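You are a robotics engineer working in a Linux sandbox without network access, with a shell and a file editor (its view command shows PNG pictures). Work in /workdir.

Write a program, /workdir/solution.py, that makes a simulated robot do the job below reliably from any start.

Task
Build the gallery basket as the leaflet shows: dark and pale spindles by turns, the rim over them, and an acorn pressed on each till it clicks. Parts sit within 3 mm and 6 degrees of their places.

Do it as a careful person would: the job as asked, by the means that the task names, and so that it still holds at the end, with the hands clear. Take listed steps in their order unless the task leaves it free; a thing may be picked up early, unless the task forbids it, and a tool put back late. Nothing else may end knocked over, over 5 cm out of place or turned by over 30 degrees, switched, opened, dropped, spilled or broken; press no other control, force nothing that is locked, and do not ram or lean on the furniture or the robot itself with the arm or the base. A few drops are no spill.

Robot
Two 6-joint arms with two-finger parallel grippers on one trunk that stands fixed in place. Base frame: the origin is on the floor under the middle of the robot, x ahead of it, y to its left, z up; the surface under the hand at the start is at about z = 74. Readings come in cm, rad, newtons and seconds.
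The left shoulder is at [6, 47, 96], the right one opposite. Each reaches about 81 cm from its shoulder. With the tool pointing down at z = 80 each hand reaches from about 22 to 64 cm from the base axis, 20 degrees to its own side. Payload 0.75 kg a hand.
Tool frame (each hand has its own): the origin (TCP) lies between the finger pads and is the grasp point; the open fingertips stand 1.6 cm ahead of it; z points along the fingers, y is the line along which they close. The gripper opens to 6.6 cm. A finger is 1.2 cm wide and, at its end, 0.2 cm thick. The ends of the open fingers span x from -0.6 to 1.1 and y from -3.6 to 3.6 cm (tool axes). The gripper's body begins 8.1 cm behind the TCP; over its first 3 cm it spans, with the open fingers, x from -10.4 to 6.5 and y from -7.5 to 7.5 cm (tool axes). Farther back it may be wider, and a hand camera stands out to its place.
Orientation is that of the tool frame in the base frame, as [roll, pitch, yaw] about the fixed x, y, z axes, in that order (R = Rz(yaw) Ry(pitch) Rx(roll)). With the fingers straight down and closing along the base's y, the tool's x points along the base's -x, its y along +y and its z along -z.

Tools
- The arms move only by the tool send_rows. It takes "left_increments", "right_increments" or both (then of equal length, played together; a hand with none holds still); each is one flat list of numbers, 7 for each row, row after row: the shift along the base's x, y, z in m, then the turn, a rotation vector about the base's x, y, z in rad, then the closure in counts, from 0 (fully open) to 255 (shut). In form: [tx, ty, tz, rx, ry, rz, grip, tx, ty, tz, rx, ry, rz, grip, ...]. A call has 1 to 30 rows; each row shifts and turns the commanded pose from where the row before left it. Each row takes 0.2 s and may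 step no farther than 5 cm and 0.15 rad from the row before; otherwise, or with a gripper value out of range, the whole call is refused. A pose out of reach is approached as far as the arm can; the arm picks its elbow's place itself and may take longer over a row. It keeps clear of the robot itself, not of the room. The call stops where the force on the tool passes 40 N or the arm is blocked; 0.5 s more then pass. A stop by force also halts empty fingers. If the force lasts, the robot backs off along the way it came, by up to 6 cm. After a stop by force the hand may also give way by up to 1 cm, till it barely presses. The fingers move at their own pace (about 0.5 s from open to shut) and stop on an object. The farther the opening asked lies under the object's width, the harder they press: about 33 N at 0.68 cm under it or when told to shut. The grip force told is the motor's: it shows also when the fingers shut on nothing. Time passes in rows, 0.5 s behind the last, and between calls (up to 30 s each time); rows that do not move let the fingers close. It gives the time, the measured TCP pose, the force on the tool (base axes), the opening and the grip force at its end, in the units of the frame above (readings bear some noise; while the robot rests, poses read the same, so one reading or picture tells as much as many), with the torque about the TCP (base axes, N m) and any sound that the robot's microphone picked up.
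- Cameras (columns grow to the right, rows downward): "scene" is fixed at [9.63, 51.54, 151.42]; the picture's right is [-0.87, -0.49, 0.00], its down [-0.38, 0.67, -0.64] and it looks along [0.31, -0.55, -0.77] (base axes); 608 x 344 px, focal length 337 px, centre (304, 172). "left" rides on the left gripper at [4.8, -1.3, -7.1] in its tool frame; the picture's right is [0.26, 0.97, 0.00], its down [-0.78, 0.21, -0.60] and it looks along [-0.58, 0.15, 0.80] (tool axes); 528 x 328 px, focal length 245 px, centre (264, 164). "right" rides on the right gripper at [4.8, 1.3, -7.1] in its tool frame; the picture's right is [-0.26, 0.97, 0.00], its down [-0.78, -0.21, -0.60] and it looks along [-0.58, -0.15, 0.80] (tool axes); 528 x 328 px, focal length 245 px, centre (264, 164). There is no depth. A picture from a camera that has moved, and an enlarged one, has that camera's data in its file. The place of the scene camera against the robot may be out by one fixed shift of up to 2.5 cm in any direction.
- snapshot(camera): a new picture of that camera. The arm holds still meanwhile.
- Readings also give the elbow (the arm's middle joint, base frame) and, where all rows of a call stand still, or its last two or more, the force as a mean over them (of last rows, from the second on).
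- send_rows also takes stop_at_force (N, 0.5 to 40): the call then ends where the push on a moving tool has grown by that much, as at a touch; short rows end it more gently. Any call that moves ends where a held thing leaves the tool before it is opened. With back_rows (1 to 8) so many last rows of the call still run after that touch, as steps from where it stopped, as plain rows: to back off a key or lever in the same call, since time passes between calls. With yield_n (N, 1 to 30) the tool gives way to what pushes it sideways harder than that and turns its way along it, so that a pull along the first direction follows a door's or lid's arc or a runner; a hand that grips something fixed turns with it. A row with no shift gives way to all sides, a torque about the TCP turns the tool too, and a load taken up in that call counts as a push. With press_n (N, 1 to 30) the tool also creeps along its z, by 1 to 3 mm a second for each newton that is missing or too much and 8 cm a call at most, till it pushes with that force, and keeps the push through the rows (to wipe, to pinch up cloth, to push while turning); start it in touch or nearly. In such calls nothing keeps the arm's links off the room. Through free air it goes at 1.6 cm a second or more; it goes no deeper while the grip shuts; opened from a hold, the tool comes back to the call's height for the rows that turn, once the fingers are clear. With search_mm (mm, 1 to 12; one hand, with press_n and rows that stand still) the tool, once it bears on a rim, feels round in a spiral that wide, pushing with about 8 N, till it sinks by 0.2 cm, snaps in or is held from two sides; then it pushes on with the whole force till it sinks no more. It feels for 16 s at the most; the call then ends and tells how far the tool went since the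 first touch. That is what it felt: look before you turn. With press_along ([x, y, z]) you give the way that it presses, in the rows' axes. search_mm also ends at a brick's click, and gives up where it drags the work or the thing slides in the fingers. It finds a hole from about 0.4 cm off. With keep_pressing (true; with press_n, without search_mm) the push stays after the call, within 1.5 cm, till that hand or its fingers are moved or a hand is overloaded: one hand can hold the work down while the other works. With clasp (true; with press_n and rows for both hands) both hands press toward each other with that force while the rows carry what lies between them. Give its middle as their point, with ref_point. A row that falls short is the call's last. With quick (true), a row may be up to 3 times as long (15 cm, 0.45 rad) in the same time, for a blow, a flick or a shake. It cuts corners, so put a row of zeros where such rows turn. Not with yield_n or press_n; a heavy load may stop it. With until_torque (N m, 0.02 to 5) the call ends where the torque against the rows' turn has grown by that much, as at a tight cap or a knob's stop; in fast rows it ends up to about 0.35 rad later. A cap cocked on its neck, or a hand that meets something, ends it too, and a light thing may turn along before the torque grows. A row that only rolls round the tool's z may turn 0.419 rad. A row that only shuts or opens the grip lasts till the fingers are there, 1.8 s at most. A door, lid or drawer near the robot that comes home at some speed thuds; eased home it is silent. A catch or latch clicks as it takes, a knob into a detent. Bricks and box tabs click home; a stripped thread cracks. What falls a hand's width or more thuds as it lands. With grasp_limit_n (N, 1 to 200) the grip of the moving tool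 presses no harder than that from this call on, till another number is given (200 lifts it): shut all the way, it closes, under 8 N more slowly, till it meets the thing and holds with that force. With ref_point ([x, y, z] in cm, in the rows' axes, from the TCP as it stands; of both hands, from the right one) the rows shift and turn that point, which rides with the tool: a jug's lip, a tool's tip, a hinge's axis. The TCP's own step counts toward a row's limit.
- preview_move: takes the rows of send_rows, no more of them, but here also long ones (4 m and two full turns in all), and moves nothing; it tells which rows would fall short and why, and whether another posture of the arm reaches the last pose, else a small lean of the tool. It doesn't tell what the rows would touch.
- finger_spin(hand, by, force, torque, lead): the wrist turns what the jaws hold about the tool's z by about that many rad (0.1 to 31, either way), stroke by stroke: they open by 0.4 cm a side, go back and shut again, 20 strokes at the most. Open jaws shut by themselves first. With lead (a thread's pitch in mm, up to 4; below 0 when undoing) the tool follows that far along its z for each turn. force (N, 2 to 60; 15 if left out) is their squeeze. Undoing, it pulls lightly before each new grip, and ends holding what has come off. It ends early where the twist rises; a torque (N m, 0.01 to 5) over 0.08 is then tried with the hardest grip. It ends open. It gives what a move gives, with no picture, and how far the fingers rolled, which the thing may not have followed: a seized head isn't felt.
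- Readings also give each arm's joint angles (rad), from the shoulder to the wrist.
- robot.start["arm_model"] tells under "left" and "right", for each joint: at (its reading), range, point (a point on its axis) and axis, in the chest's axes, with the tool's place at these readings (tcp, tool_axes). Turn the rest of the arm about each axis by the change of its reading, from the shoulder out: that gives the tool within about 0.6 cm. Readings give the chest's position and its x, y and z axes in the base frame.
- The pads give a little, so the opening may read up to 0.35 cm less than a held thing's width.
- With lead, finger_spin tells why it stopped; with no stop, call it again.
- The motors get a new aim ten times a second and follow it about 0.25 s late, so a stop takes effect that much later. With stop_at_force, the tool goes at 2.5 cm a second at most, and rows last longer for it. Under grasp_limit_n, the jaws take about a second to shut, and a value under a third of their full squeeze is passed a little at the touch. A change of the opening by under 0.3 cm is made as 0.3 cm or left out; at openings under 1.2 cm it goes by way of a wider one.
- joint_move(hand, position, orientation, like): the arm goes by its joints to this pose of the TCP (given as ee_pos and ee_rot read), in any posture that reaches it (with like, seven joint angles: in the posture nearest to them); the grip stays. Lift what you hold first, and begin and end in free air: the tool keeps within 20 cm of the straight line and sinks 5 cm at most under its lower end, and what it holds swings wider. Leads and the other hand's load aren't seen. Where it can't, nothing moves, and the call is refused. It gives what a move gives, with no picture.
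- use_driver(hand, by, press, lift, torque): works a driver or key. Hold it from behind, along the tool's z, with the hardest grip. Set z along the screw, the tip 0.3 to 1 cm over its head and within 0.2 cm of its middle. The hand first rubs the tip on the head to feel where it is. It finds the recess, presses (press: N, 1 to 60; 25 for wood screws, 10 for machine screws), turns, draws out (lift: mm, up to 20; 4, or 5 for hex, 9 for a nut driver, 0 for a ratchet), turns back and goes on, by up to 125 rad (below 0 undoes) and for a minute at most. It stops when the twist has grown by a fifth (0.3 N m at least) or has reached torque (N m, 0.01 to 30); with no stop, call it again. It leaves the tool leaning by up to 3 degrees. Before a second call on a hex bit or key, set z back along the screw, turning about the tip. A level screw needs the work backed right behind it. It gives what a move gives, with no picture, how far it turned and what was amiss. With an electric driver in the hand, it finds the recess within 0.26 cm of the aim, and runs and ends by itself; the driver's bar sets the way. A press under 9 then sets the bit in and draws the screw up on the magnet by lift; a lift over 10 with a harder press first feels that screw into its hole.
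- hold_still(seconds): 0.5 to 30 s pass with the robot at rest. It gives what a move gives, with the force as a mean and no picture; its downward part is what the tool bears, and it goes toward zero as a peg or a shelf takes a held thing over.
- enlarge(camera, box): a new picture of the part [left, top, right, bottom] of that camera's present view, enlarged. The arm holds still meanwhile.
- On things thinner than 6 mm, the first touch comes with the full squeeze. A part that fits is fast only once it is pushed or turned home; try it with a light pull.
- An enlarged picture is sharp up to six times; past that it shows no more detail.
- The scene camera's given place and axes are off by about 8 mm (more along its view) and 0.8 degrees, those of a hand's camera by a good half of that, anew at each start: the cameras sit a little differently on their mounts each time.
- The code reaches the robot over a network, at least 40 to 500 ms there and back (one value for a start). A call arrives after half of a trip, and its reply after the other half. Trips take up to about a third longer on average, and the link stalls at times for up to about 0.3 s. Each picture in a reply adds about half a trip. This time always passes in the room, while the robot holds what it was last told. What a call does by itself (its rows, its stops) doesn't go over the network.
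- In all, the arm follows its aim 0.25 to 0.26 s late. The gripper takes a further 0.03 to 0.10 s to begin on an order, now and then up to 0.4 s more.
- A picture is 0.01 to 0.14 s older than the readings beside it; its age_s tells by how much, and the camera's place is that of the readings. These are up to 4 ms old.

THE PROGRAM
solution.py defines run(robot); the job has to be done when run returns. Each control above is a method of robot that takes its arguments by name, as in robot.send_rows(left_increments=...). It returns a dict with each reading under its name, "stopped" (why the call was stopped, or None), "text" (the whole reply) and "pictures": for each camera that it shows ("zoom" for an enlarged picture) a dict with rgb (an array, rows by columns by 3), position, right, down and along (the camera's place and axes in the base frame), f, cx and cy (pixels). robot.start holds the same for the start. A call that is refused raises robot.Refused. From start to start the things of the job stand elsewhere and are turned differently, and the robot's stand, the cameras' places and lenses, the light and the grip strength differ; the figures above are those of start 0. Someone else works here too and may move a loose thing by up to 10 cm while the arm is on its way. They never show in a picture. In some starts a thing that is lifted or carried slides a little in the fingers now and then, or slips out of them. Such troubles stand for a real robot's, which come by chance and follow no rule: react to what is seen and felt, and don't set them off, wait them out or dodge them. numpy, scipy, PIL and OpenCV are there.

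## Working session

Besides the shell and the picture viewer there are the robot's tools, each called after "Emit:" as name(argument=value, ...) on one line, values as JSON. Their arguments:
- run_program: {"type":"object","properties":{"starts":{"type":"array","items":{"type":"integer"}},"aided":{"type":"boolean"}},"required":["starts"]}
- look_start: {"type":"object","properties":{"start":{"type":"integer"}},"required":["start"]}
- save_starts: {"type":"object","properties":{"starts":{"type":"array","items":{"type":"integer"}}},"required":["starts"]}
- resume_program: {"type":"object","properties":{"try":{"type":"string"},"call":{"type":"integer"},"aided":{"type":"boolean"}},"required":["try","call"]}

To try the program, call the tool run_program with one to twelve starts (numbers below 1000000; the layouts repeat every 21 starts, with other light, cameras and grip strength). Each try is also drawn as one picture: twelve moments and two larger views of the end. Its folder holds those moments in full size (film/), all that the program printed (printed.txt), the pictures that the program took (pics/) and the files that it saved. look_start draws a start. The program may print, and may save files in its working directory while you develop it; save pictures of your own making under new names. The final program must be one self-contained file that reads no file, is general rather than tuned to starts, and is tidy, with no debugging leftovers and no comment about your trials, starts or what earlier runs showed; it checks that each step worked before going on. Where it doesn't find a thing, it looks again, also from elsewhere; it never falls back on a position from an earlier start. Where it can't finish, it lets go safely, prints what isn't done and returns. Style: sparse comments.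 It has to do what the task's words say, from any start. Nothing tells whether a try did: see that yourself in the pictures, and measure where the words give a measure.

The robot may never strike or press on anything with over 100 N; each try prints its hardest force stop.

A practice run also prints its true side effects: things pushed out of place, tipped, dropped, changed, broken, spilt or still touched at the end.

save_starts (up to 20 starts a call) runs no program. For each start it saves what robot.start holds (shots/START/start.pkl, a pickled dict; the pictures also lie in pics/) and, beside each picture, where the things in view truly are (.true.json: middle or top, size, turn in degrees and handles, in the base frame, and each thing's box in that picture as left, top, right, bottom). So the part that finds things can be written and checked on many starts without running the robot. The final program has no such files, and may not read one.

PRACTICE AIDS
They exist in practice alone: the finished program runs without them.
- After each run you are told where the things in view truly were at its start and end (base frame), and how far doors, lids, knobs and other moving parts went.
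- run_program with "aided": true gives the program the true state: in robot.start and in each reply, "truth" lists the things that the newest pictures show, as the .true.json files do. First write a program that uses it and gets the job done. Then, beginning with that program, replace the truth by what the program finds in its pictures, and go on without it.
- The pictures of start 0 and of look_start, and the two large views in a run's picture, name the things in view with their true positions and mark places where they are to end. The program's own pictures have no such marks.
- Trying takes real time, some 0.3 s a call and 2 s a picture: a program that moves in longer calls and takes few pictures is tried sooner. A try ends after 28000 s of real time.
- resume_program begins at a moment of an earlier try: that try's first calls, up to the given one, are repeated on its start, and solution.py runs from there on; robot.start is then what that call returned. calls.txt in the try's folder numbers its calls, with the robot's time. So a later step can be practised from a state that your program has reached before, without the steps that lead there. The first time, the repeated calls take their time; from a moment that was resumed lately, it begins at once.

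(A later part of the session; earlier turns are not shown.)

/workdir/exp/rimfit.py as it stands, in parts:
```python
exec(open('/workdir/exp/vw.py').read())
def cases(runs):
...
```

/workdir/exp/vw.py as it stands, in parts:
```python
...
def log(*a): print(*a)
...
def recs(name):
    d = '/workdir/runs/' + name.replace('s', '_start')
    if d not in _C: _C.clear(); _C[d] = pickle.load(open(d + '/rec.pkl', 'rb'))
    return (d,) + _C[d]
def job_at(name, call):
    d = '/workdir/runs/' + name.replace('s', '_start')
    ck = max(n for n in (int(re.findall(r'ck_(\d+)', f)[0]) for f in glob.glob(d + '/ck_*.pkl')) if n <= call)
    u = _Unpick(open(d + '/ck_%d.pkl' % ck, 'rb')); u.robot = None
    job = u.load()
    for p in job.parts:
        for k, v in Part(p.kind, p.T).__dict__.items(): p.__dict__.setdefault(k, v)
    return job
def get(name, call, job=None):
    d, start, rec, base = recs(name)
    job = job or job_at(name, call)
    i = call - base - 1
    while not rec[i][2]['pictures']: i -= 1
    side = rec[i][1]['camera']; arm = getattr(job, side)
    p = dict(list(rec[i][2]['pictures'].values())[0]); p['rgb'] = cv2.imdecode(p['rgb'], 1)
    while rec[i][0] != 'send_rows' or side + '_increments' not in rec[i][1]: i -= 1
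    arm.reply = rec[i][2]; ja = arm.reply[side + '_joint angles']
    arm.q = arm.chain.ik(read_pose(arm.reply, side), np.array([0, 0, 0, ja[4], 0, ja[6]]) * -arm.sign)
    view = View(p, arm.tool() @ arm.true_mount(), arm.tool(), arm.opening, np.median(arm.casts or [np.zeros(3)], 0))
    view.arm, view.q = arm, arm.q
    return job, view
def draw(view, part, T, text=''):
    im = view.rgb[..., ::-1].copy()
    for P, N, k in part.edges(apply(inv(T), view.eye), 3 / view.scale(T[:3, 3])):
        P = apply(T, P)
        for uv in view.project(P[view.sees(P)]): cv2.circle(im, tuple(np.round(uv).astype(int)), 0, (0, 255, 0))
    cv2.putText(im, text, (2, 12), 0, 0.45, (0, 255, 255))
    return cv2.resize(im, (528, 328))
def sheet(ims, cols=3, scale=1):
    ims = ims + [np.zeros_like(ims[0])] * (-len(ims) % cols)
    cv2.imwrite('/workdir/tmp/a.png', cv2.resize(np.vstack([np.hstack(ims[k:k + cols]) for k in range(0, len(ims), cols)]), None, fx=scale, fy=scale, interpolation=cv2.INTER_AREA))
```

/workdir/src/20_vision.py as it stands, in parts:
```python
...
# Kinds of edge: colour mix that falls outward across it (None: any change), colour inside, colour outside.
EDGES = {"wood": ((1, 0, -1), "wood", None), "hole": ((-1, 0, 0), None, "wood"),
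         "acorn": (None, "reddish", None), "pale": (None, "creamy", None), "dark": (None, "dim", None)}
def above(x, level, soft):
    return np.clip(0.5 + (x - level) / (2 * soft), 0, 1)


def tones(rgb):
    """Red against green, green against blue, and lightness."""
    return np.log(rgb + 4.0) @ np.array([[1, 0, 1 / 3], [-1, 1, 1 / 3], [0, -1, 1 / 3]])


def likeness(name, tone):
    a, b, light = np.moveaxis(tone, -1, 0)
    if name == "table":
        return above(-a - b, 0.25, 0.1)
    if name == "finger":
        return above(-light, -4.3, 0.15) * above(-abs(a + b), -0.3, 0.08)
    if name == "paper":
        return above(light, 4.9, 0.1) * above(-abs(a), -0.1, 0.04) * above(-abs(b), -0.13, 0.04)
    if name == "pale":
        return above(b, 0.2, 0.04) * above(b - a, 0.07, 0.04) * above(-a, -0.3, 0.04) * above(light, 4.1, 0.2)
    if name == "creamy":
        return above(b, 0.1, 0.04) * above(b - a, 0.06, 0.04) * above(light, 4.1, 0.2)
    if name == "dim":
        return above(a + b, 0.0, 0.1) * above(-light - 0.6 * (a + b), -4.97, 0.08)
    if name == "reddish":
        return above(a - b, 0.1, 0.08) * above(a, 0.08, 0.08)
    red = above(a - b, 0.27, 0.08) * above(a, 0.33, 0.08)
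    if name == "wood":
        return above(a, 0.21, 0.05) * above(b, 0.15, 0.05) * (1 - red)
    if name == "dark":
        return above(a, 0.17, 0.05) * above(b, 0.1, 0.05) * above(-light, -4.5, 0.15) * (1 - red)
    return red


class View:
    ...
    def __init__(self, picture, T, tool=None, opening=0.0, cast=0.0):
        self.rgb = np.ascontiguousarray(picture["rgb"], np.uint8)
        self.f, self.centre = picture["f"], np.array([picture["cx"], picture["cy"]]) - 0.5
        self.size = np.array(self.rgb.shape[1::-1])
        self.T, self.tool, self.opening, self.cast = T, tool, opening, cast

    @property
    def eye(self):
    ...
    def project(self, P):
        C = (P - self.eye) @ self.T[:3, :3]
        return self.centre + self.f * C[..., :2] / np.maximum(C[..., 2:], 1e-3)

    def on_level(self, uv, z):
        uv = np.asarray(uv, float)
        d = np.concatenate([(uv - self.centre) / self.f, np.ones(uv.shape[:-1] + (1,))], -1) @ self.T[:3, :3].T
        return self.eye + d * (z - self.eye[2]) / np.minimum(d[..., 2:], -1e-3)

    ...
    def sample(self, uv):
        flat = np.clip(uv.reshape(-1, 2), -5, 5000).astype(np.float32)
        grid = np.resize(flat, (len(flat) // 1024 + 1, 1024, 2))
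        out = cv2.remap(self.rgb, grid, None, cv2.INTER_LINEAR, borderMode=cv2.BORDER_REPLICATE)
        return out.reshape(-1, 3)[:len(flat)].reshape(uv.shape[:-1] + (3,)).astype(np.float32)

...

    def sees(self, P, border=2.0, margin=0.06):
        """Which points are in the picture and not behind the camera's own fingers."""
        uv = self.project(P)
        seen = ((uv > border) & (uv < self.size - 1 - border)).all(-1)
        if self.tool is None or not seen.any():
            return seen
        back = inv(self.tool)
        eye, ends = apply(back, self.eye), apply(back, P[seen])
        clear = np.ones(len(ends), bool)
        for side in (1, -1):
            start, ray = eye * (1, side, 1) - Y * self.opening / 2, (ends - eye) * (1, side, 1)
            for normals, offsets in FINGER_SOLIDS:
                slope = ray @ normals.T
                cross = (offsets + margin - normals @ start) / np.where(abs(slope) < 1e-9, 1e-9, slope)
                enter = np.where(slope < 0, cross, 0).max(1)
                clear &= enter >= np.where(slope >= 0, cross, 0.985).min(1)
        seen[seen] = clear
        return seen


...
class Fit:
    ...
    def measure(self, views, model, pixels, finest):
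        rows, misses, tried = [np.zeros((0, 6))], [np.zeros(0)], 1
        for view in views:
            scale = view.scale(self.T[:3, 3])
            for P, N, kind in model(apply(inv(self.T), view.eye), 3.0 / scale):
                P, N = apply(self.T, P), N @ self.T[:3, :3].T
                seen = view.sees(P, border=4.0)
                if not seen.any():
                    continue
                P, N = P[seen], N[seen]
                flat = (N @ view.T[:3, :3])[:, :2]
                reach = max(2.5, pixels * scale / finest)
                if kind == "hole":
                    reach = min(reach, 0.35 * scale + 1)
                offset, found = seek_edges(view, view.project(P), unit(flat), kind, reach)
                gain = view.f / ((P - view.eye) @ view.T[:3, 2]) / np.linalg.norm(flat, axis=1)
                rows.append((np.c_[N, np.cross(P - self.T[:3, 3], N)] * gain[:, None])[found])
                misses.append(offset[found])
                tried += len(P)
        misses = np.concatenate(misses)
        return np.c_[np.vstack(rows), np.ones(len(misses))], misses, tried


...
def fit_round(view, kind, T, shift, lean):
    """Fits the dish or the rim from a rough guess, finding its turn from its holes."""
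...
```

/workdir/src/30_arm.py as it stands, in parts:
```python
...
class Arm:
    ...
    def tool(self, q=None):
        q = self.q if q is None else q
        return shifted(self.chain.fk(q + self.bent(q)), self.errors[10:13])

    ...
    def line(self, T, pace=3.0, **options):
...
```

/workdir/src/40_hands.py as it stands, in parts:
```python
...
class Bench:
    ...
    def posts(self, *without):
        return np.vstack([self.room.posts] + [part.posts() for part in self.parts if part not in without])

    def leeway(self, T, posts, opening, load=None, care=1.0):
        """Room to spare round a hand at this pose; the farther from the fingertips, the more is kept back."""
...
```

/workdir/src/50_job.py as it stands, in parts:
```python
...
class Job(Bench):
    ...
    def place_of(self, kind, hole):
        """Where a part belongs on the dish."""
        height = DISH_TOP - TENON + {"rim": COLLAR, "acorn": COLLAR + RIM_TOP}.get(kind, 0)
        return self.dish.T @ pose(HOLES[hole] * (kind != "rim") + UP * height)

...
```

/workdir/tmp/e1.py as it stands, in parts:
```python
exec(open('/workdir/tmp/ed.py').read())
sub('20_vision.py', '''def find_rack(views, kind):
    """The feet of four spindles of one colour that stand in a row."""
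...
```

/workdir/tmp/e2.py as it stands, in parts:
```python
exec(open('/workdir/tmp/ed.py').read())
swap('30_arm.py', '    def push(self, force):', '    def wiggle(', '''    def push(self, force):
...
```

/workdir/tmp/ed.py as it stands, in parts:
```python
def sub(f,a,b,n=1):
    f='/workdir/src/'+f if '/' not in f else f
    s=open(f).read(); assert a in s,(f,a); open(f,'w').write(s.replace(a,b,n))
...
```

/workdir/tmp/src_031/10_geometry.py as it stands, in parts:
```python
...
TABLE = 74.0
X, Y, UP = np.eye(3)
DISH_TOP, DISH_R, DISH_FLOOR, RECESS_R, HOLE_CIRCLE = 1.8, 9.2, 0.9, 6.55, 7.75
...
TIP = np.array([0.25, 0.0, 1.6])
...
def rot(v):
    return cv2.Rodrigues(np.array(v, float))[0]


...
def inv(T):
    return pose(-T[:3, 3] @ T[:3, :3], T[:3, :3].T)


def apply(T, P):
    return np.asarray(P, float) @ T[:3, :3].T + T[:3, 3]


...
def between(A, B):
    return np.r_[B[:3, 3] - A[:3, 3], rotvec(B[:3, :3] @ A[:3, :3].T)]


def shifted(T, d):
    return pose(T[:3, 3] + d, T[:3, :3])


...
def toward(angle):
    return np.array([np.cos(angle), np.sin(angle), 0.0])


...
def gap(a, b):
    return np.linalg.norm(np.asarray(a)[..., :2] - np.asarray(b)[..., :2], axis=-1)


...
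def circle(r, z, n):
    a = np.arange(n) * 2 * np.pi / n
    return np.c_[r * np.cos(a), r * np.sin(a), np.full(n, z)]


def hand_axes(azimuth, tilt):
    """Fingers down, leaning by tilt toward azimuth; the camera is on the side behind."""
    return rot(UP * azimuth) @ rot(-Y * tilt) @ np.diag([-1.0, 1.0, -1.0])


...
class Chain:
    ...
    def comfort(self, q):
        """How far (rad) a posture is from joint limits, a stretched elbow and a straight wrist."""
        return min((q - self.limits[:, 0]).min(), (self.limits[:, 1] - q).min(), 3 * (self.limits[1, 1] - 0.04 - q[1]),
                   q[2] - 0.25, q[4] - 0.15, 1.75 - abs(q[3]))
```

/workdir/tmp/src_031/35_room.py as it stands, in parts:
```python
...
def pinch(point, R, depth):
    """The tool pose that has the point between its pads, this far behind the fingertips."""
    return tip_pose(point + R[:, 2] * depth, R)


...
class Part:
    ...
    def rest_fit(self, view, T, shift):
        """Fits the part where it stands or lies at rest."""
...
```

```bash
cd /workdir; cat > tmp/t.py <<'EOF'
exec(open('/workdir/exp/vw.py').read())
ims=[]
for name in ['033s%d'%k for k in (14,15,63,64,65,66,68,69,70,71,73,74)]:
    job=job_at(name,70); im=np.full((72*3,132*3,3),255,np.uint8)
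    for x,y,r,top in job.posts():
        h=top-TABLE; cv2.circle(im,(int((66-y)*3),int((86-x)*3)),2,(int(max(0,255-h*25)),int(max(0,200-h*12)),int(min(255,h*25))),-1)
    cv2.putText(im,name,(2,12),0,0.45,(0,0,0)); cv2.line(im,((66+55)*3,0),((66+55)*3,999),(0,200,0)); ims.append(im)
job,view=get('033s66',[c for c in range(30,62) if recs('033s66')[2][c-1][2]['pictures']][0],job_at('033s66',70))
d,start,rec,base=recs('033s66')
pics=[cv2.imdecode(list(r[2]['pictures'].values())[0]['rgb'],1)[...,::-1] for r in rec[:32] if r[2]['pictures'] and r[1]['camera']=='right']
ims+=[cv2.resize(p,(396,216)) for p in pics[:3]]
sheet(ims,3,1.1)
EOF
python3 tmp/t.py
```

```text
(no output)
```

View /workdir/tmp/a.png

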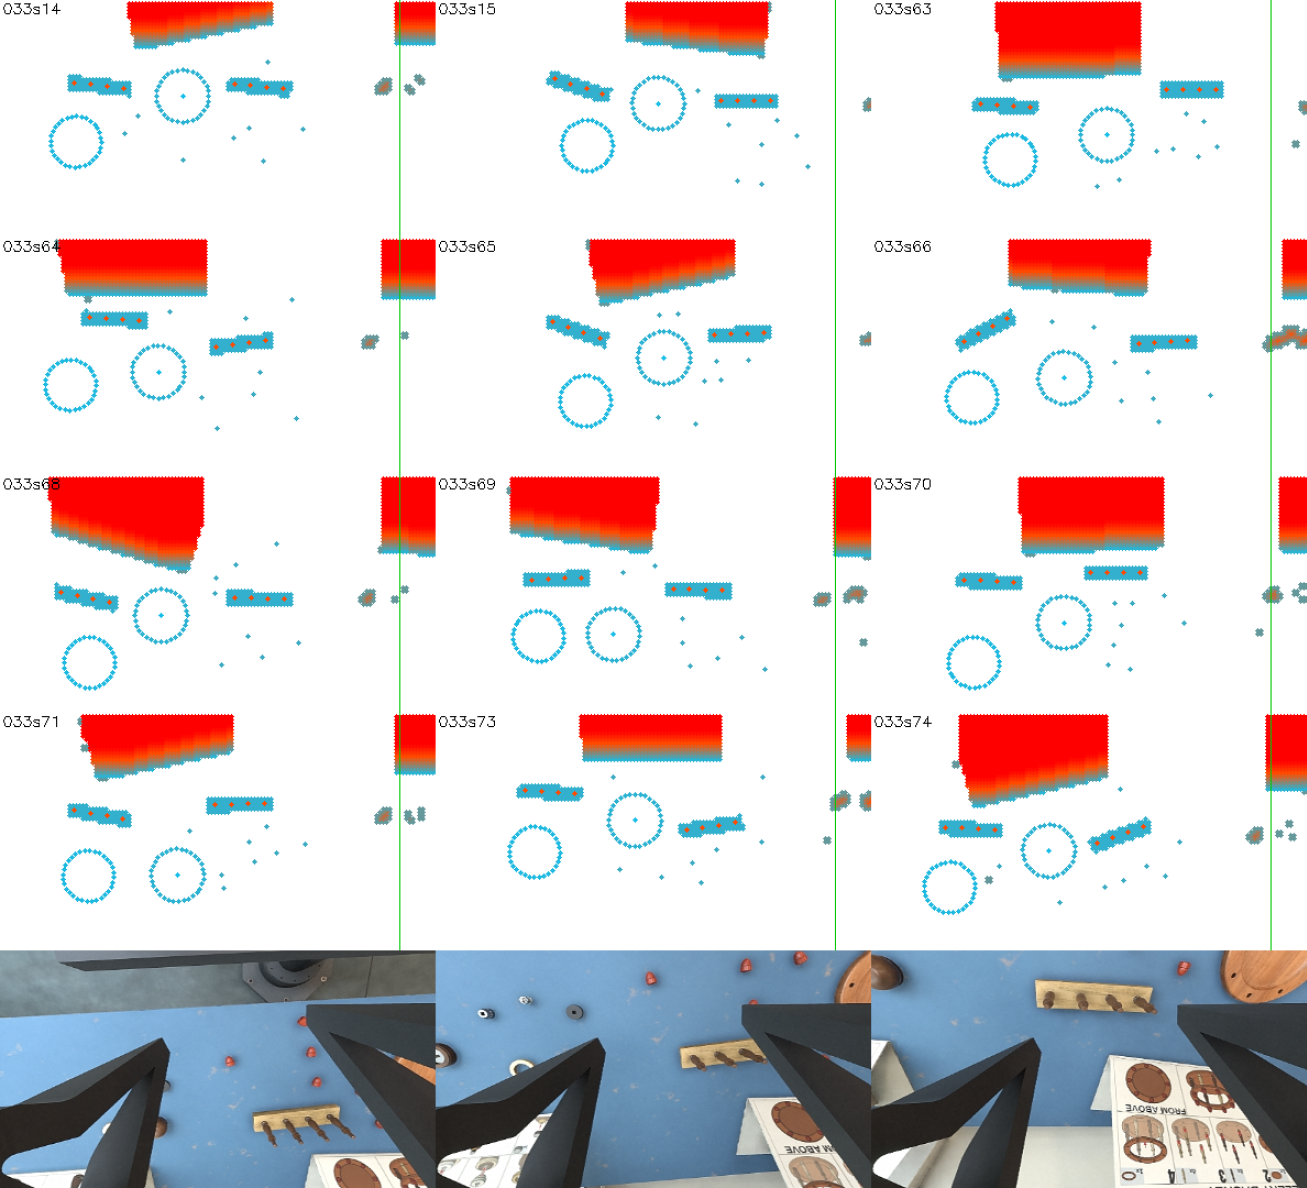

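```bash
cd /workdir; cat > tmp/t.py <<'EOF'
exec(open('/workdir/exp/vw.py').read())
F=[]
for f in glob.glob('/workdir/runs/033_*/log.txt'):
    for l in open(f):
        if 'lower' in l and ' F [' in l: F.append((float(l.split('F [')[1].replace(']','').split()[2]),f[-11:-8],l.split()[0]))
F.sort(); print(len(F),F[-14:], np.percentile([f[0] for f in F],[50,90,99]))
job=job_at('033s65',565); arm=job.right
for lean in (0.5,0.6,0.7,0.8,0.9,0.95,1.0):
  for roll in (0,np.pi):
    out=[]
    for r in np.arange(60,80,0.25):
        p=arm.base*(1,1,0)+toward(0.6)*r+UP*(TABLE+0.94)
        T=pinch(p,hand_axes(0.6,lean)@rot(UP*roll),0.4)
        out.append((r,arm.comfort(T)))
    out=np.array(out)
    print(lean,roll,[out[out[:,1]>c,0].max(initial=0) for c in (0.1,0,-0.05,-0.1)],'leeway',job.leeway(T,job.posts()[:1]*0,3.0),job.leeway(T,job.posts()[:1]*0,3.0,care=0.4))
EOF
python3 tmp/t.py; sed -n 60,163p src/10_geometry.py
```

```text
1680 [(13.4, 't66', '[578]'), (13.4, 't69', '[329]'), (13.6, 't15', '[465]'), (13.6, 't64', '[177]'), (13.6, 't73', '[344]'), (13.7, 't69', '[1090]'), (13.8, 't15', '[464]'), (13.9, 't68', '[445]'), (14.2, 't65', '[684]'), (14.7, 't74', '[864]'), (14.8, 't74', '[557]'), (15.8, 't69', '[945]'), (33.3, 't66', '[142]'), (34.2, 't66', '[143]')] [ 3.1   8.01 13.3 ]
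0.5 0 [np.float64(67.75), np.float64(68.75), np.float64(69.0), np.float64(69.0)] leeway 0.6013116520813383 0.4213116520813384
0.5 3.141592653589793 [np.float64(0.0), np.float64(0.0), np.float64(0.0), np.float64(69.5)] leeway 0.6252829290115357 0.4452829290115358
0.6 0 [np.float64(69.0), np.float64(70.0), np.float64(70.5), np.float64(70.5)] leeway 0.5710802699990892 0.39108026999908935
0.6 3.141592653589793 [np.float64(0.0), np.float64(0.0), np.float64(0.0), np.float64(71.0)] leeway 0.5993123936688561 0.41931239366885625
0.7 0 [np.float64(70.25), np.float64(71.25), np.float64(71.75), np.float64(72.0)] leeway 0.5475325127435752 0.3675325127435753
0.7 3.141592653589793 [np.float64(0.0), np.float64(0.0), np.float64(0.0), np.float64(72.25)] leeway 0.5797433971054772 0.3997433971054773
0.8 0 [np.float64(71.0), np.float64(72.25), np.float64(72.75), np.float64(73.0)] leeway 0.5309036617214274 0.35090366172142756
0.8 3.141592653589793 [np.float64(0.0), np.float64(0.0), np.float64(0.0), np.float64(73.25)] leeway 0.5667714662663911 0.3867714662663912
0.9 0 [np.float64(0.0), np.float64(73.0), np.float64(73.25), np.float64(73.75)] leeway 0.5213598669152361 0.3413598669152362
0.9 3.141592653589793 [np.float64(0.0), np.float64(0.0), np.float64(0.0), np.float64(73.75)] leeway -0.7348327638650631 -0.0748327638650631
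0.95 0 [np.float64(0.0), np.float64(0.0), np.float64(73.5), np.float64(74.0)] leeway 0.3161966919270838 0.3392774613408233
0.95 3.141592653589793 [np.float64(0.0), np.float64(0.0), np.float64(0.0), np.float64(74.0)] leeway -1.5863611648921023 -0.9263611648921023
1.0 0 [np.float64(0.0), np.float64(0.0), np.float64(0.0), np.float64(74.0)] leeway -0.26240838660918664 0.33899648676800614
1.0 3.141592653589793 [np.float64(0.0), np.float64(0.0), np.float64(0.0), np.float64(74.0)] leeway -2.434324405841443 -1.7743244058414427
def lying(point, yaw, height, droop=0.0):
    """The pose of a part on its side that has the point on its axis at this height above its foot."""
    return pose(point, rot(UP * yaw) @ rot(Y * (np.pi / 2 + droop))) @ pose(-UP * height)


def unit(v):
    return v / (np.linalg.norm(v, axis=-1, keepdims=True) + 1e-12)


def heading(v):
    return np.arctan2(v[1], v[0])


def toward(angle):
    return np.array([np.cos(angle), np.sin(angle), 0.0])


def wrap(angle, period=2 * np.pi):
    return (angle + period / 2) % period - period / 2


def gap(a, b):
    return np.linalg.norm(np.asarray(a)[..., :2] - np.asarray(b)[..., :2], axis=-1)


def turn_onto(a, b):
    axis = np.cross(a, b)
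    return rot(unit(axis) * np.arctan2(np.linalg.norm(axis), a @ b))


def circle(r, z, n):
    a = np.arange(n) * 2 * np.pi / n
    return np.c_[r * np.cos(a), r * np.sin(a), np.full(n, z)]


def hand_axes(azimuth, tilt):
    """Fingers down, leaning by tilt toward azimuth; the camera is on the side behind."""
    return rot(UP * azimuth) @ rot(-Y * tilt) @ np.diag([-1.0, 1.0, -1.0])


def tip_pose(tip, R):
    return pose(np.asarray(tip, float) - R @ TIP, R)


def read_pose(reply, side):
    return pose(reply[side + "_ee_pos"], Rotation.from_euler("xyz", reply[side + "_ee_rot"]).as_matrix())


def camera_pose(picture):
    axes = np.array([picture["right"], picture["down"], picture["along"]], float).T
    return pose(picture["position"], Rotation.from_matrix(axes).as_matrix())


class Chain:
    """Kinematics in the joints waist, shoulder, elbow, forearm roll, wrist pitch, wrist roll."""

    FLANGE = np.array([[0.0, 0.0, 1.0], [0.0, 1.0, 0.0], [-1.0, 0.0, 0.0]])

    def __init__(self, start, side):
        model, used = start["arm_model"][side], [0, 1, 3, 4, 5, 6]
        points, chest = np.array(model["point"])[used], np.array(start["chest position"], float)
        self.shoulder = chest + points[1]
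        self.upper, self.fore, self.hand = (np.linalg.norm(a - b) for a, b in (
            (points[2], points[1]), (points[4], points[2]), (np.array(model["tcp"]), points[4])))
        axes = Rotation.from_matrix(np.array(model["tool_axes"]).T).as_matrix()
        q = self.ik(pose(chest + model["tcp"], axes), np.zeros(6))
        self.limits = np.array(model["range"])[used]
        self.limits[1:3] += (q - np.array(model["at"])[used])[1:3, None]

    def fk(self, q, full=False):
        waist = rot(UP * q[0])
        fore = waist @ rot(Y * (q[1] + q[2] - np.pi / 2))
        rolled = fore @ rot(X * q[3])
        R = rolled @ rot(Y * q[4]) @ rot(X * q[5]) @ self.FLANGE
        elbow = self.shoulder + self.upper * (waist[:, 0] * np.sin(q[1]) + UP * np.cos(q[1]))
        wrist = elbow + self.fore * fore[:, 0]
        T = pose(wrist + self.hand * R[:, 2], R)
        if not full:
            return T
        axes = np.array([UP, waist[:, 1], waist[:, 1], fore[:, 0], rolled[:, 1], R[:, 2]])
        return T, axes, np.array([self.shoulder, self.shoulder, elbow, wrist, wrist, wrist])

    def jacobian(self, q, point):
        _, axes, points = self.fk(q, True)
        return np.vstack([np.cross(axes, point - points).T, axes.T])

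    def ik(self, T, near):
        d = T[:3, 3] - self.hand * T[:3, 2] - self.shoulder
        reach = np.linalg.norm(d)
        bend = np.arccos(np.clip((reach ** 2 - self.upper ** 2 - self.fore ** 2) / (2 * self.upper * self.fore), -1, 1))
        lean = np.arctan2(np.hypot(d[0], d[1]), d[2]) - np.arctan2(
            self.fore * np.sin(bend), self.upper + self.fore * np.cos(bend))
        W = (rot(UP * heading(d)) @ rot(Y * (lean + bend - np.pi / 2))).T @ T[:3, :3] @ self.FLANGE.T
        rolls = np.array([np.arctan2(W[1, 0], -W[2, 0]), np.arctan2(W[0, 1], W[0, 2])])
        pitch = np.arccos(np.clip(W[0, 0], -1, 1))
        if abs(wrap(rolls[0] - near[3])) > 2.4:
            rolls, pitch = rolls + np.pi, -pitch
        rolls = near[[3, 5]] + wrap(rolls - near[[3, 5]])
        return np.array([heading(d), lean, bend, rolls[0], pitch, rolls[1]])

    def comfort(self, q):
        """How far (rad) a posture is from joint limits, a stretched elbow and a straight wrist."""
        return min((q - self.limits[:, 0]).min(), (self.limits[:, 1] - q).min(), 3 * (self.limits[1, 1] - 0.04 - q[1]),
                   q[2] - 0.25, q[4] - 0.15, 1.75 - abs(q[3]))
```

```bash
cd /workdir; cat > tmp/t.py <<'EOF'
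exec(open('/workdir/exp/rimfit.py').read())
d,start,rec,base=recs('033s63')
print([(c,rec[c-1][2].get('left_grip_width')) for c in range(483,501)])
for name,hs,ck in cases(['033']):
    job=job_at(name,hs[1]); arm=[a for a in job.arms if a.load][0]; hold=arm.hold.copy()
    job,view=get(name,hs[1],job)
    P=apply(arm.tool()@hold,np.vstack([circle(r,1.2,200) for r in (6.8,8.7)])); P=P[view.sees(P,margin=0.2)]
    t=tones(view.sample(view.project(P)))-view.cast; k=t[:,0].argsort()
    print(name,len(P),t[k[[2,len(k)//10,len(k)//4,len(k)//2]]].round(2).tolist())
name='033s63'; job,view=get(name,482)
for uv in ((200,215),(200,250),(60,100),(330,30),(450,230),(330,260),(130,290),(20,60),(480,195)): print(uv,tones(view.sample(np.array([uv],float)))-view.cast)
EOF
python3 tmp/t.py
```

```text
[(483, 2.37), (484, 2.37), (485, 2.37), (486, 2.37), (487, 2.37), (488, 2.34), (489, 2.37), (490, 2.37), (491, 2.39), (492, 2.39), (493, 2.39), (494, 2.39), (495, 2.39), (496, 2.39), (497, 2.42), (498, 3.64), (499, 3.64), (500, 5.82)]
033s14 102 [[0.07, -0.02, 5.22], [0.12, 0.04, 4.93], [0.14, 0.06, 5.19], [0.19, 0.1, 4.58]]
033s15 64 [[0.24, 0.23, 5.18], [0.25, 0.24, 5.16], [0.33, 0.31, 4.6], [0.37, 0.34, 4.21]]
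033s63 94 [[-0.01, -0.08, 5.19], [0.07, 0.01, 5.18], [0.13, 0.05, 4.87], [0.17, 0.11, 4.64]]
033s64 92 [[0.08, 0.03, 5.19], [0.11, 0.03, 4.97], [0.14, 0.02, 4.76], [0.18, 0.1, 4.85]]
033s65 66 [[0.23, 0.16, 5.02], [0.25, 0.17, 4.89], [0.32, 0.26, 4.6], [0.38, 0.41, 3.87]]
033s66 102 [[0.12, 0.04, 5.22], [0.19, 0.11, 4.69], [0.25, 0.17, 4.75], [0.32, 0.32, 4.95]]
033s68 89 [[0.02, -0.04, 5.23], [0.15, 0.1, 4.75], [0.24, 0.18, 4.98], [0.28, 0.25, 4.61]]
033s69 96 [[0.05, -0.02, 5.24], [0.17, 0.1, 5.25], [0.24, 0.22, 4.97], [0.28, 0.21, 4.88]]
033s70 96 [[-0.29, -0.17, 4.96], [-0.27, -0.18, 4.98], [0.17, 0.14, 5.08], [0.29, 0.27, 4.83]]
033s71 70 [[0.28, 0.32, 5.02], [0.3, 0.33, 4.89], [0.32, 0.34, 4.79], [0.34, 0.32, 4.18]]
033s73 101 [[0.1, 0.02, 5.17], [0.11, 0.05, 5.2], [0.13, 0.05, 5.12], [0.2, 0.09, 4.76]]
033s74 95 [[-0.31, -0.2, 4.84], [-0.17, -0.17, 4.79], [0.26, 0.22, 4.96], [0.32, 0.28, 4.49]]
(200, 215) [[-0.15 -0.05  4.89]]
(200, 250) [[-0.15 -0.07  4.87]]
(60, 100) [[-0.04 -0.01  3.58]]
(330, 30) [[0.39 0.4  4.62]]
(450, 230) [[-0.28 -0.18  4.89]]
(330, 260) [[0.08 0.09 3.23]]
(130, 290) [[0.12 0.28 2.93]]
(20, 60) [[-0.08 -0.01  3.58]]
(480, 195) [[-0.26 -0.19  4.77]]
```

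```bash
cd /workdir; cp -r src tmp/src_033; cat > tmp/e.py <<'EOF'
exec(open('/workdir/tmp/ed.py').read())
sub('20_vision.py','''EDGES = {"wood": ((1, 0, -1), "wood", None), "hole": ((-1, 0, 0), None, "wood"),''','''EDGES = {"wood": ((1, 0, -1), "varnish", None), "hole": ((-1, 0, 0), None, "varnish"),''')
sub('20_vision.py','''    red = above(a - b, 0.27, 0.08) * above(a, 0.33, 0.08)
''','''    red = above(a - b, 0.27, 0.08) * above(a, 0.33, 0.08)
    if name == "varnish":
        glare = above(a, -0.02, 0.06) * above(a - b, 0.02, 0.03) * above(light, 4.5, 0.1) * (1 - red)
        return np.maximum(likeness("wood", tone), glare)
''')
sub('20_vision.py','''        self.T, self.tool, self.opening, self.cast = T, tool, opening, cast
''','''        self.T, self.tool, self.opening, self.cast = T, tool, opening, cast
        self.dish = None
''')
sub('20_vision.py','''    def sees(self, P, border=2.0, margin=0.06):''','''    def against_dish(self, P):
        """Which points well above the dish have it as their background."""
        if self.dish is None:
            return np.zeros(len(P), bool)
        return (P[:, 2] > TABLE + 4) & (gap(self.on_level(self.project(P), TABLE + 1.2), self.dish) < DISH_R + 0.8)

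    def sees(self, P, border=2.0, margin=0.06):''')
sub('20_vision.py','''                seen = view.sees(P, border=4.0)
''','''                seen = view.sees(P, border=4.0) & ~(view.against_dish(P) & (kind == "wood"))
''')
EOF
cat tmp/ed.py; python3 tmp/e.py; cat > tmp/t.py <<'EOF'
exec(open('/workdir/exp/rimfit.py').read())
for name,hs,ck in cases(['030','031','033']):
    job=job_at(name,hs[1]); arm=[a for a in job.arms if a.load][0]; hold=arm.hold.copy()
    job,view=get(name,hs[1],job); part=job.rim
    T, axes = arm.tool() @ arm.hold, arm.tool()[:3, :3]; pivot = apply(inv(arm.hold), TIP - UP * 0.5)
    out=[]
    for dish in (None,job.dish.middle):
        view.dish=dish
        fit=part.fit([view], T, [0.2, 0.1, 0.2, 0.04, 0.1, 0.03], 0.6, pivot, axes)
        out.append('%s %.2f %d'%(between(hold,inv(arm.tool())@fit.T),fit.share,fit.count))
    if ck:
        job=job_at(name,ck[0]+8); job,view=get(name,ck[0],job); T=job.place_of('rim',0); job.rim.seat=0
        for dish in (None,job.dish.middle):
            view.dish=dish; fit=job.rim.rest_fit(view,T,0.6); out.append('C %.2f %d'%(fit.share,fit.count))
    print(name,*[re.sub(' +',' ',o) for o in out],sep=' | ')
EOF
python3 tmp/t.py
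```

```text
def sub(f,a,b,n=1):
    f='/workdir/src/'+f if '/' not in f else f
    s=open(f).read(); assert a in s,(f,a); open(f,'w').write(s.replace(a,b,n))
def swap(f,a,b,new):
    """replace from the start of a up to the start of b"""
    f='/workdir/src/'+f
    s=open(f).read(); i=s.index(a); j=s.index(b,i+1) if b else len(s); open(f,'w').write(s[:i]+new+s[j:])
030s54 | [-0.02 0.01 -0.03 -0. 0. 0. ] 0.60 148 | [-0.01 0. -0.04 -0. 0. 0. ] 0.85 133 | C 0.50 130 | C 0.81 117
030s56 | [-0.13 0.06 -0.06 -0. 0.02 0.02] 0.63 165 | [ 0. 0.01 -0.05 -0. 0. -0. ] 0.92 144 | C 0.53 146 | C 0.84 109
030s57 | [ 0.05 0. -0.03 0.01 0.01 0.01] 0.69 114 | [ 0.05 0. -0.04 0.01 0.01 0.01] 0.90 112 | C 0.66 138 | C 0.90 117
030s58 | [-0.01 -0. 0.01 -0. 0. -0. ] 0.76 118 | [-0.01 0. 0.03 -0. 0. -0. ] 0.93 115 | C 0.64 138 | C 0.89 132
030s59 | [ 0.01 -0. -0.03 0. 0. 0. ] 0.72 113 | [ 0.01 0. -0.01 0. 0. 0. ] 0.93 111 | C 0.71 144 | C 0.98 129
030s60 | [ 0.02 -0. 0.04 -0. -0. 0. ] 0.71 116 | [ 0.02 0. 0.04 -0. -0. 0. ] 0.90 114 | C 0.66 134 | C 0.96 116
030s61 | [ 0.02 -0.01 -0.06 0.01 0. 0. ] 0.74 120 | [ 0.03 -0.01 -0.06 0.01 0. 0. ] 0.98 119 | C 0.68 153 | C 0.89 135
030s62 | [-0.01 -0.01 0.01 -0. 0. -0. ] 0.73 117 | [-0.02 0. 0.05 -0. -0. -0. ] 0.89 108 | C 0.65 129 | C 0.95 107
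030s66 | [ 0. 0. 0.02 0. -0. -0. ] 0.59 163 | [-0.01 0.01 0.02 0. -0. 0. ] 0.83 143 | C 0.57 179 | C 0.83 140
030s67 | [ 0.01 0.01 0.07 -0. -0. 0. ] 0.71 120 | [ 0.01 0.01 0.07 -0.01 -0. 0. ] 0.90 113 | C 0.62 134 | C 0.84 108
030s72 | [-0.02 0. 0.02 0. 0. 0. ] 0.69 172 | [-0.01 0. 0.02 0. 0. 0. ] 0.93 149 | C 0.45 121 | C 0.74 107
031s12 | [ 0.01 -0. 0.01 0. 0. 0. ] 0.63 161 | [-0. 0. 0.01 0. 0. 0. ] 0.90 140 | C 0.53 174 | C 0.84 145
031s13 | [ 0.23 -0.1 -0.24 0.02 0.05 0.04] 0.72 108 | [ 0.23 -0.1 -0.24 0.02 0.05 0.04] 0.84 108 | C 0.84 304 | C 0.84 304
031s16 | [-0. 0.01 -0. 0. 0. -0. ] 0.73 110 | [-0. 0.01 -0. 0. 0. -0. ] 0.95 110 | C 0.72 136 | C 0.99 128
031s55 | [-0.01 0. -0.01 -0. 0. 0. ] 0.64 161 | [-0. 0.01 -0.02 -0. 0. 0. ] 0.88 140 | C 0.50 144 | C 0.76 121
031s57 | [ 0. -0. -0.03 0. 0. -0. ] 0.70 115 | [ 0. -0. -0.03 0. 0. -0. ] 0.91 115 | C 0.65 139 | C 0.91 116
031s58 | [ 0.01 0. -0.01 0. 0. 0. ] 0.75 120 | [ 0.01 0. -0.01 0. 0. 0. ] 0.95 120 | C 0.65 140 | C 0.90 133
031s62 | [-0.01 -0.01 -0. 0. -0. -0. ] 0.77 121 | [-0.02 -0.01 -0. 0. -0. -0. ] 0.90 112 | C 0.70 143 | C 0.93 127
031s67 | [-0.02 0. -0.03 0. -0. -0. ] 0.71 118 | [-0.02 0. -0.01 0. -0. -0. ] 0.91 115 | C 0.62 137 | C 0.87 122
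031s72 | [-0.02 0. 0.02 0. 0. 0. ] 0.67 166 | [-0.01 0. 0.02 0. 0. 0. ] 0.94 147 | C 0.49 121 | C 0.77 108
033s14 | [-0.16 0.05 0.03 -0. 0.01 0.01] 0.59 172 | [-0.01 0. 0.01 0. -0. 0. ] 0.89 155 | C 0.63 175 | C 0.80 159
033s15 | [ 0. -0. -0.05 0.01 0.01 -0. ] 0.68 112 | [ 0. -0. -0.04 0. 0.01 -0. ] 0.86 112 | C 0.65 137 | C 0.93 130
033s63 | [-0.05 -0. 0.22 0.02 -0.01 0. ] 0.60 164 | [-0.05 -0.01 0.22 0.02 -0.01 0. ] 0.84 151 | C 0.24 67 | C 0.28 47
033s64 | [-0.09 0.03 0.03 0. 0.01 0.01] 0.64 152 | [-0.01 0. 0.02 0. -0. 0. ] 0.93 137 | C 0.58 147 | C 0.90 130
033s65 | [ 0.01 -0. -0.01 0. 0. 0. ] 0.70 109 | [ 0. 0.01 0.01 -0. -0. 0. ] 0.88 108 | C 0.61 119 | C 0.88 106
033s66 | [ 0. 0.01 0.02 0. -0. 0. ] 0.58 159 | [-0.02 0.01 0.03 -0. -0. 0. ] 0.81 140 | C 0.53 143 | C 0.81 130
033s68 | [ 0.03 -0. 0.01 0. 0. -0. ] 0.67 159 | [ 0.03 -0. 0.01 0. 0. -0. ] 0.94 141 | C 0.50 127 | C 0.69 108
033s69 | [-0.02 0.01 0.03 0. -0. 0. ] 0.61 150 | [-0.02 0.01 0.03 0. -0. 0. ] 0.88 137 | C 0.57 142 | C 0.79 134
033s70 | [ 0.28 -0.04 0.31 0.02 0.02 -0.06] 0.56 135 | [ 0.29 -0.04 0.31 0.02 0.02 -0.06] 0.83 129 | C 0.54 140 | C 0.74 127
033s71 | [-0.02 0.02 0.15 -0.02 -0. -0. ] 0.53 98 | [-0.01 -0. -0. -0. 0. -0. ] 0.60 78 | C 0.64 140 | C 0.85 117
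033s73 | [-0.18 0.05 0.05 -0. 0.01 0.02] 0.64 172 | [-0.04 0. 0.03 0. -0. 0. ] 0.91 150 | C 0.51 146 | C 0.75 106
033s74 | [ 0.25 -0.04 0.22 0.03 0.02 -0.04] 0.63 154 | [ 0.26 -0.04 0.2 0.03 0.02 -0.04] 0.89 137 | C 0.58 159 | C 0.84 142
```

```bash
cd /workdir; for k in dark pale acorn; do echo $k $(grep -h "check $k" runs/03[013]_*/log.txt | sed -e 's/.*share //' | awk '{print $1}' | sort -n | head -14); done; for k in "in hand"; do grep -h "$k" runs/03[013]_*/log.txt | sed -e 's/.*shares \[//' -e 's/\].*//' | awk '{m=0; for(i=1;i<=NF;i++) if($i>m) m=$i; print m}' | sort -n | head -50 | tr '\n' ' '; done; echo; cat > tmp/t.py <<'EOF'
exec(open('/workdir/exp/rimfit.py').read())
ims=[]
job=job_at('033s63',505)
for call in (501,505):
    job,view=get('033s63',call,job); view.dish=job.dish.middle
    for lift in (0.6,1.2,2.1):
        fit=fit_round(view,'rim',shifted(job.place_of('rim',0),UP*lift),1.5,0.1)
        print(call,lift,between(job.place_of('rim',0),fit.T),fit.share,fit.count)
    ims.append(draw(view,job.rim,fit.T))
sheet(ims,2,1.3)
EOF
python3 tmp/t.py
```

```text
dark 0.41 0.43 0.43 0.44 0.45 0.46 0.48 0.48 0.48 0.48 0.50 0.50 0.51 0.52
pale 0.78 0.79 0.83 0.85 0.85 0.85 0.87 0.87 0.87 0.88 0.88 0.88 0.88 0.88
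acorn 0.07 0.10 0.64 0.65 0.73 0.77 0.77 0.80 0.80 0.81 0.81 0.81 0.82 0.83
0.36 0.38 0.39 0.39 0.41 0.41 0.42 0.44 0.45 0.45 0.48 0.48 0.49 0.49 0.5 0.51 0.51 0.52 0.52 0.52 0.52 0.53 0.53 0.54 0.54 0.55 0.58 0.58 0.59 0.61 0.62 0.62 0.62 0.62 0.63 0.64 0.64 0.65 0.65 0.65 0.65 0.65 0.66 0.68 0.68 0.68 0.68 0.68 0.69 0.69 
501 0.6 [-0.18  0.46  1.25 -0.09 -0.1   0.  ] 0.7989130434782609 147
501 1.2 [-0.18  0.46  1.25 -0.09 -0.1   0.  ] 0.8043478260869565 148
501 2.1 [-0.17  0.46  1.25 -0.09 -0.1   0.  ] 0.7880434782608695 145
505 0.6 [-0.08  0.33  1.3  -0.1  -0.11  0.02] 0.8364312267657993 225
505 1.2 [-0.08  0.33  1.3  -0.1  -0.11  0.02] 0.8364312267657993 225
505 2.1 [-0.08  0.33  1.3  -0.1  -0.11  0.02] 0.8327137546468402 224
```

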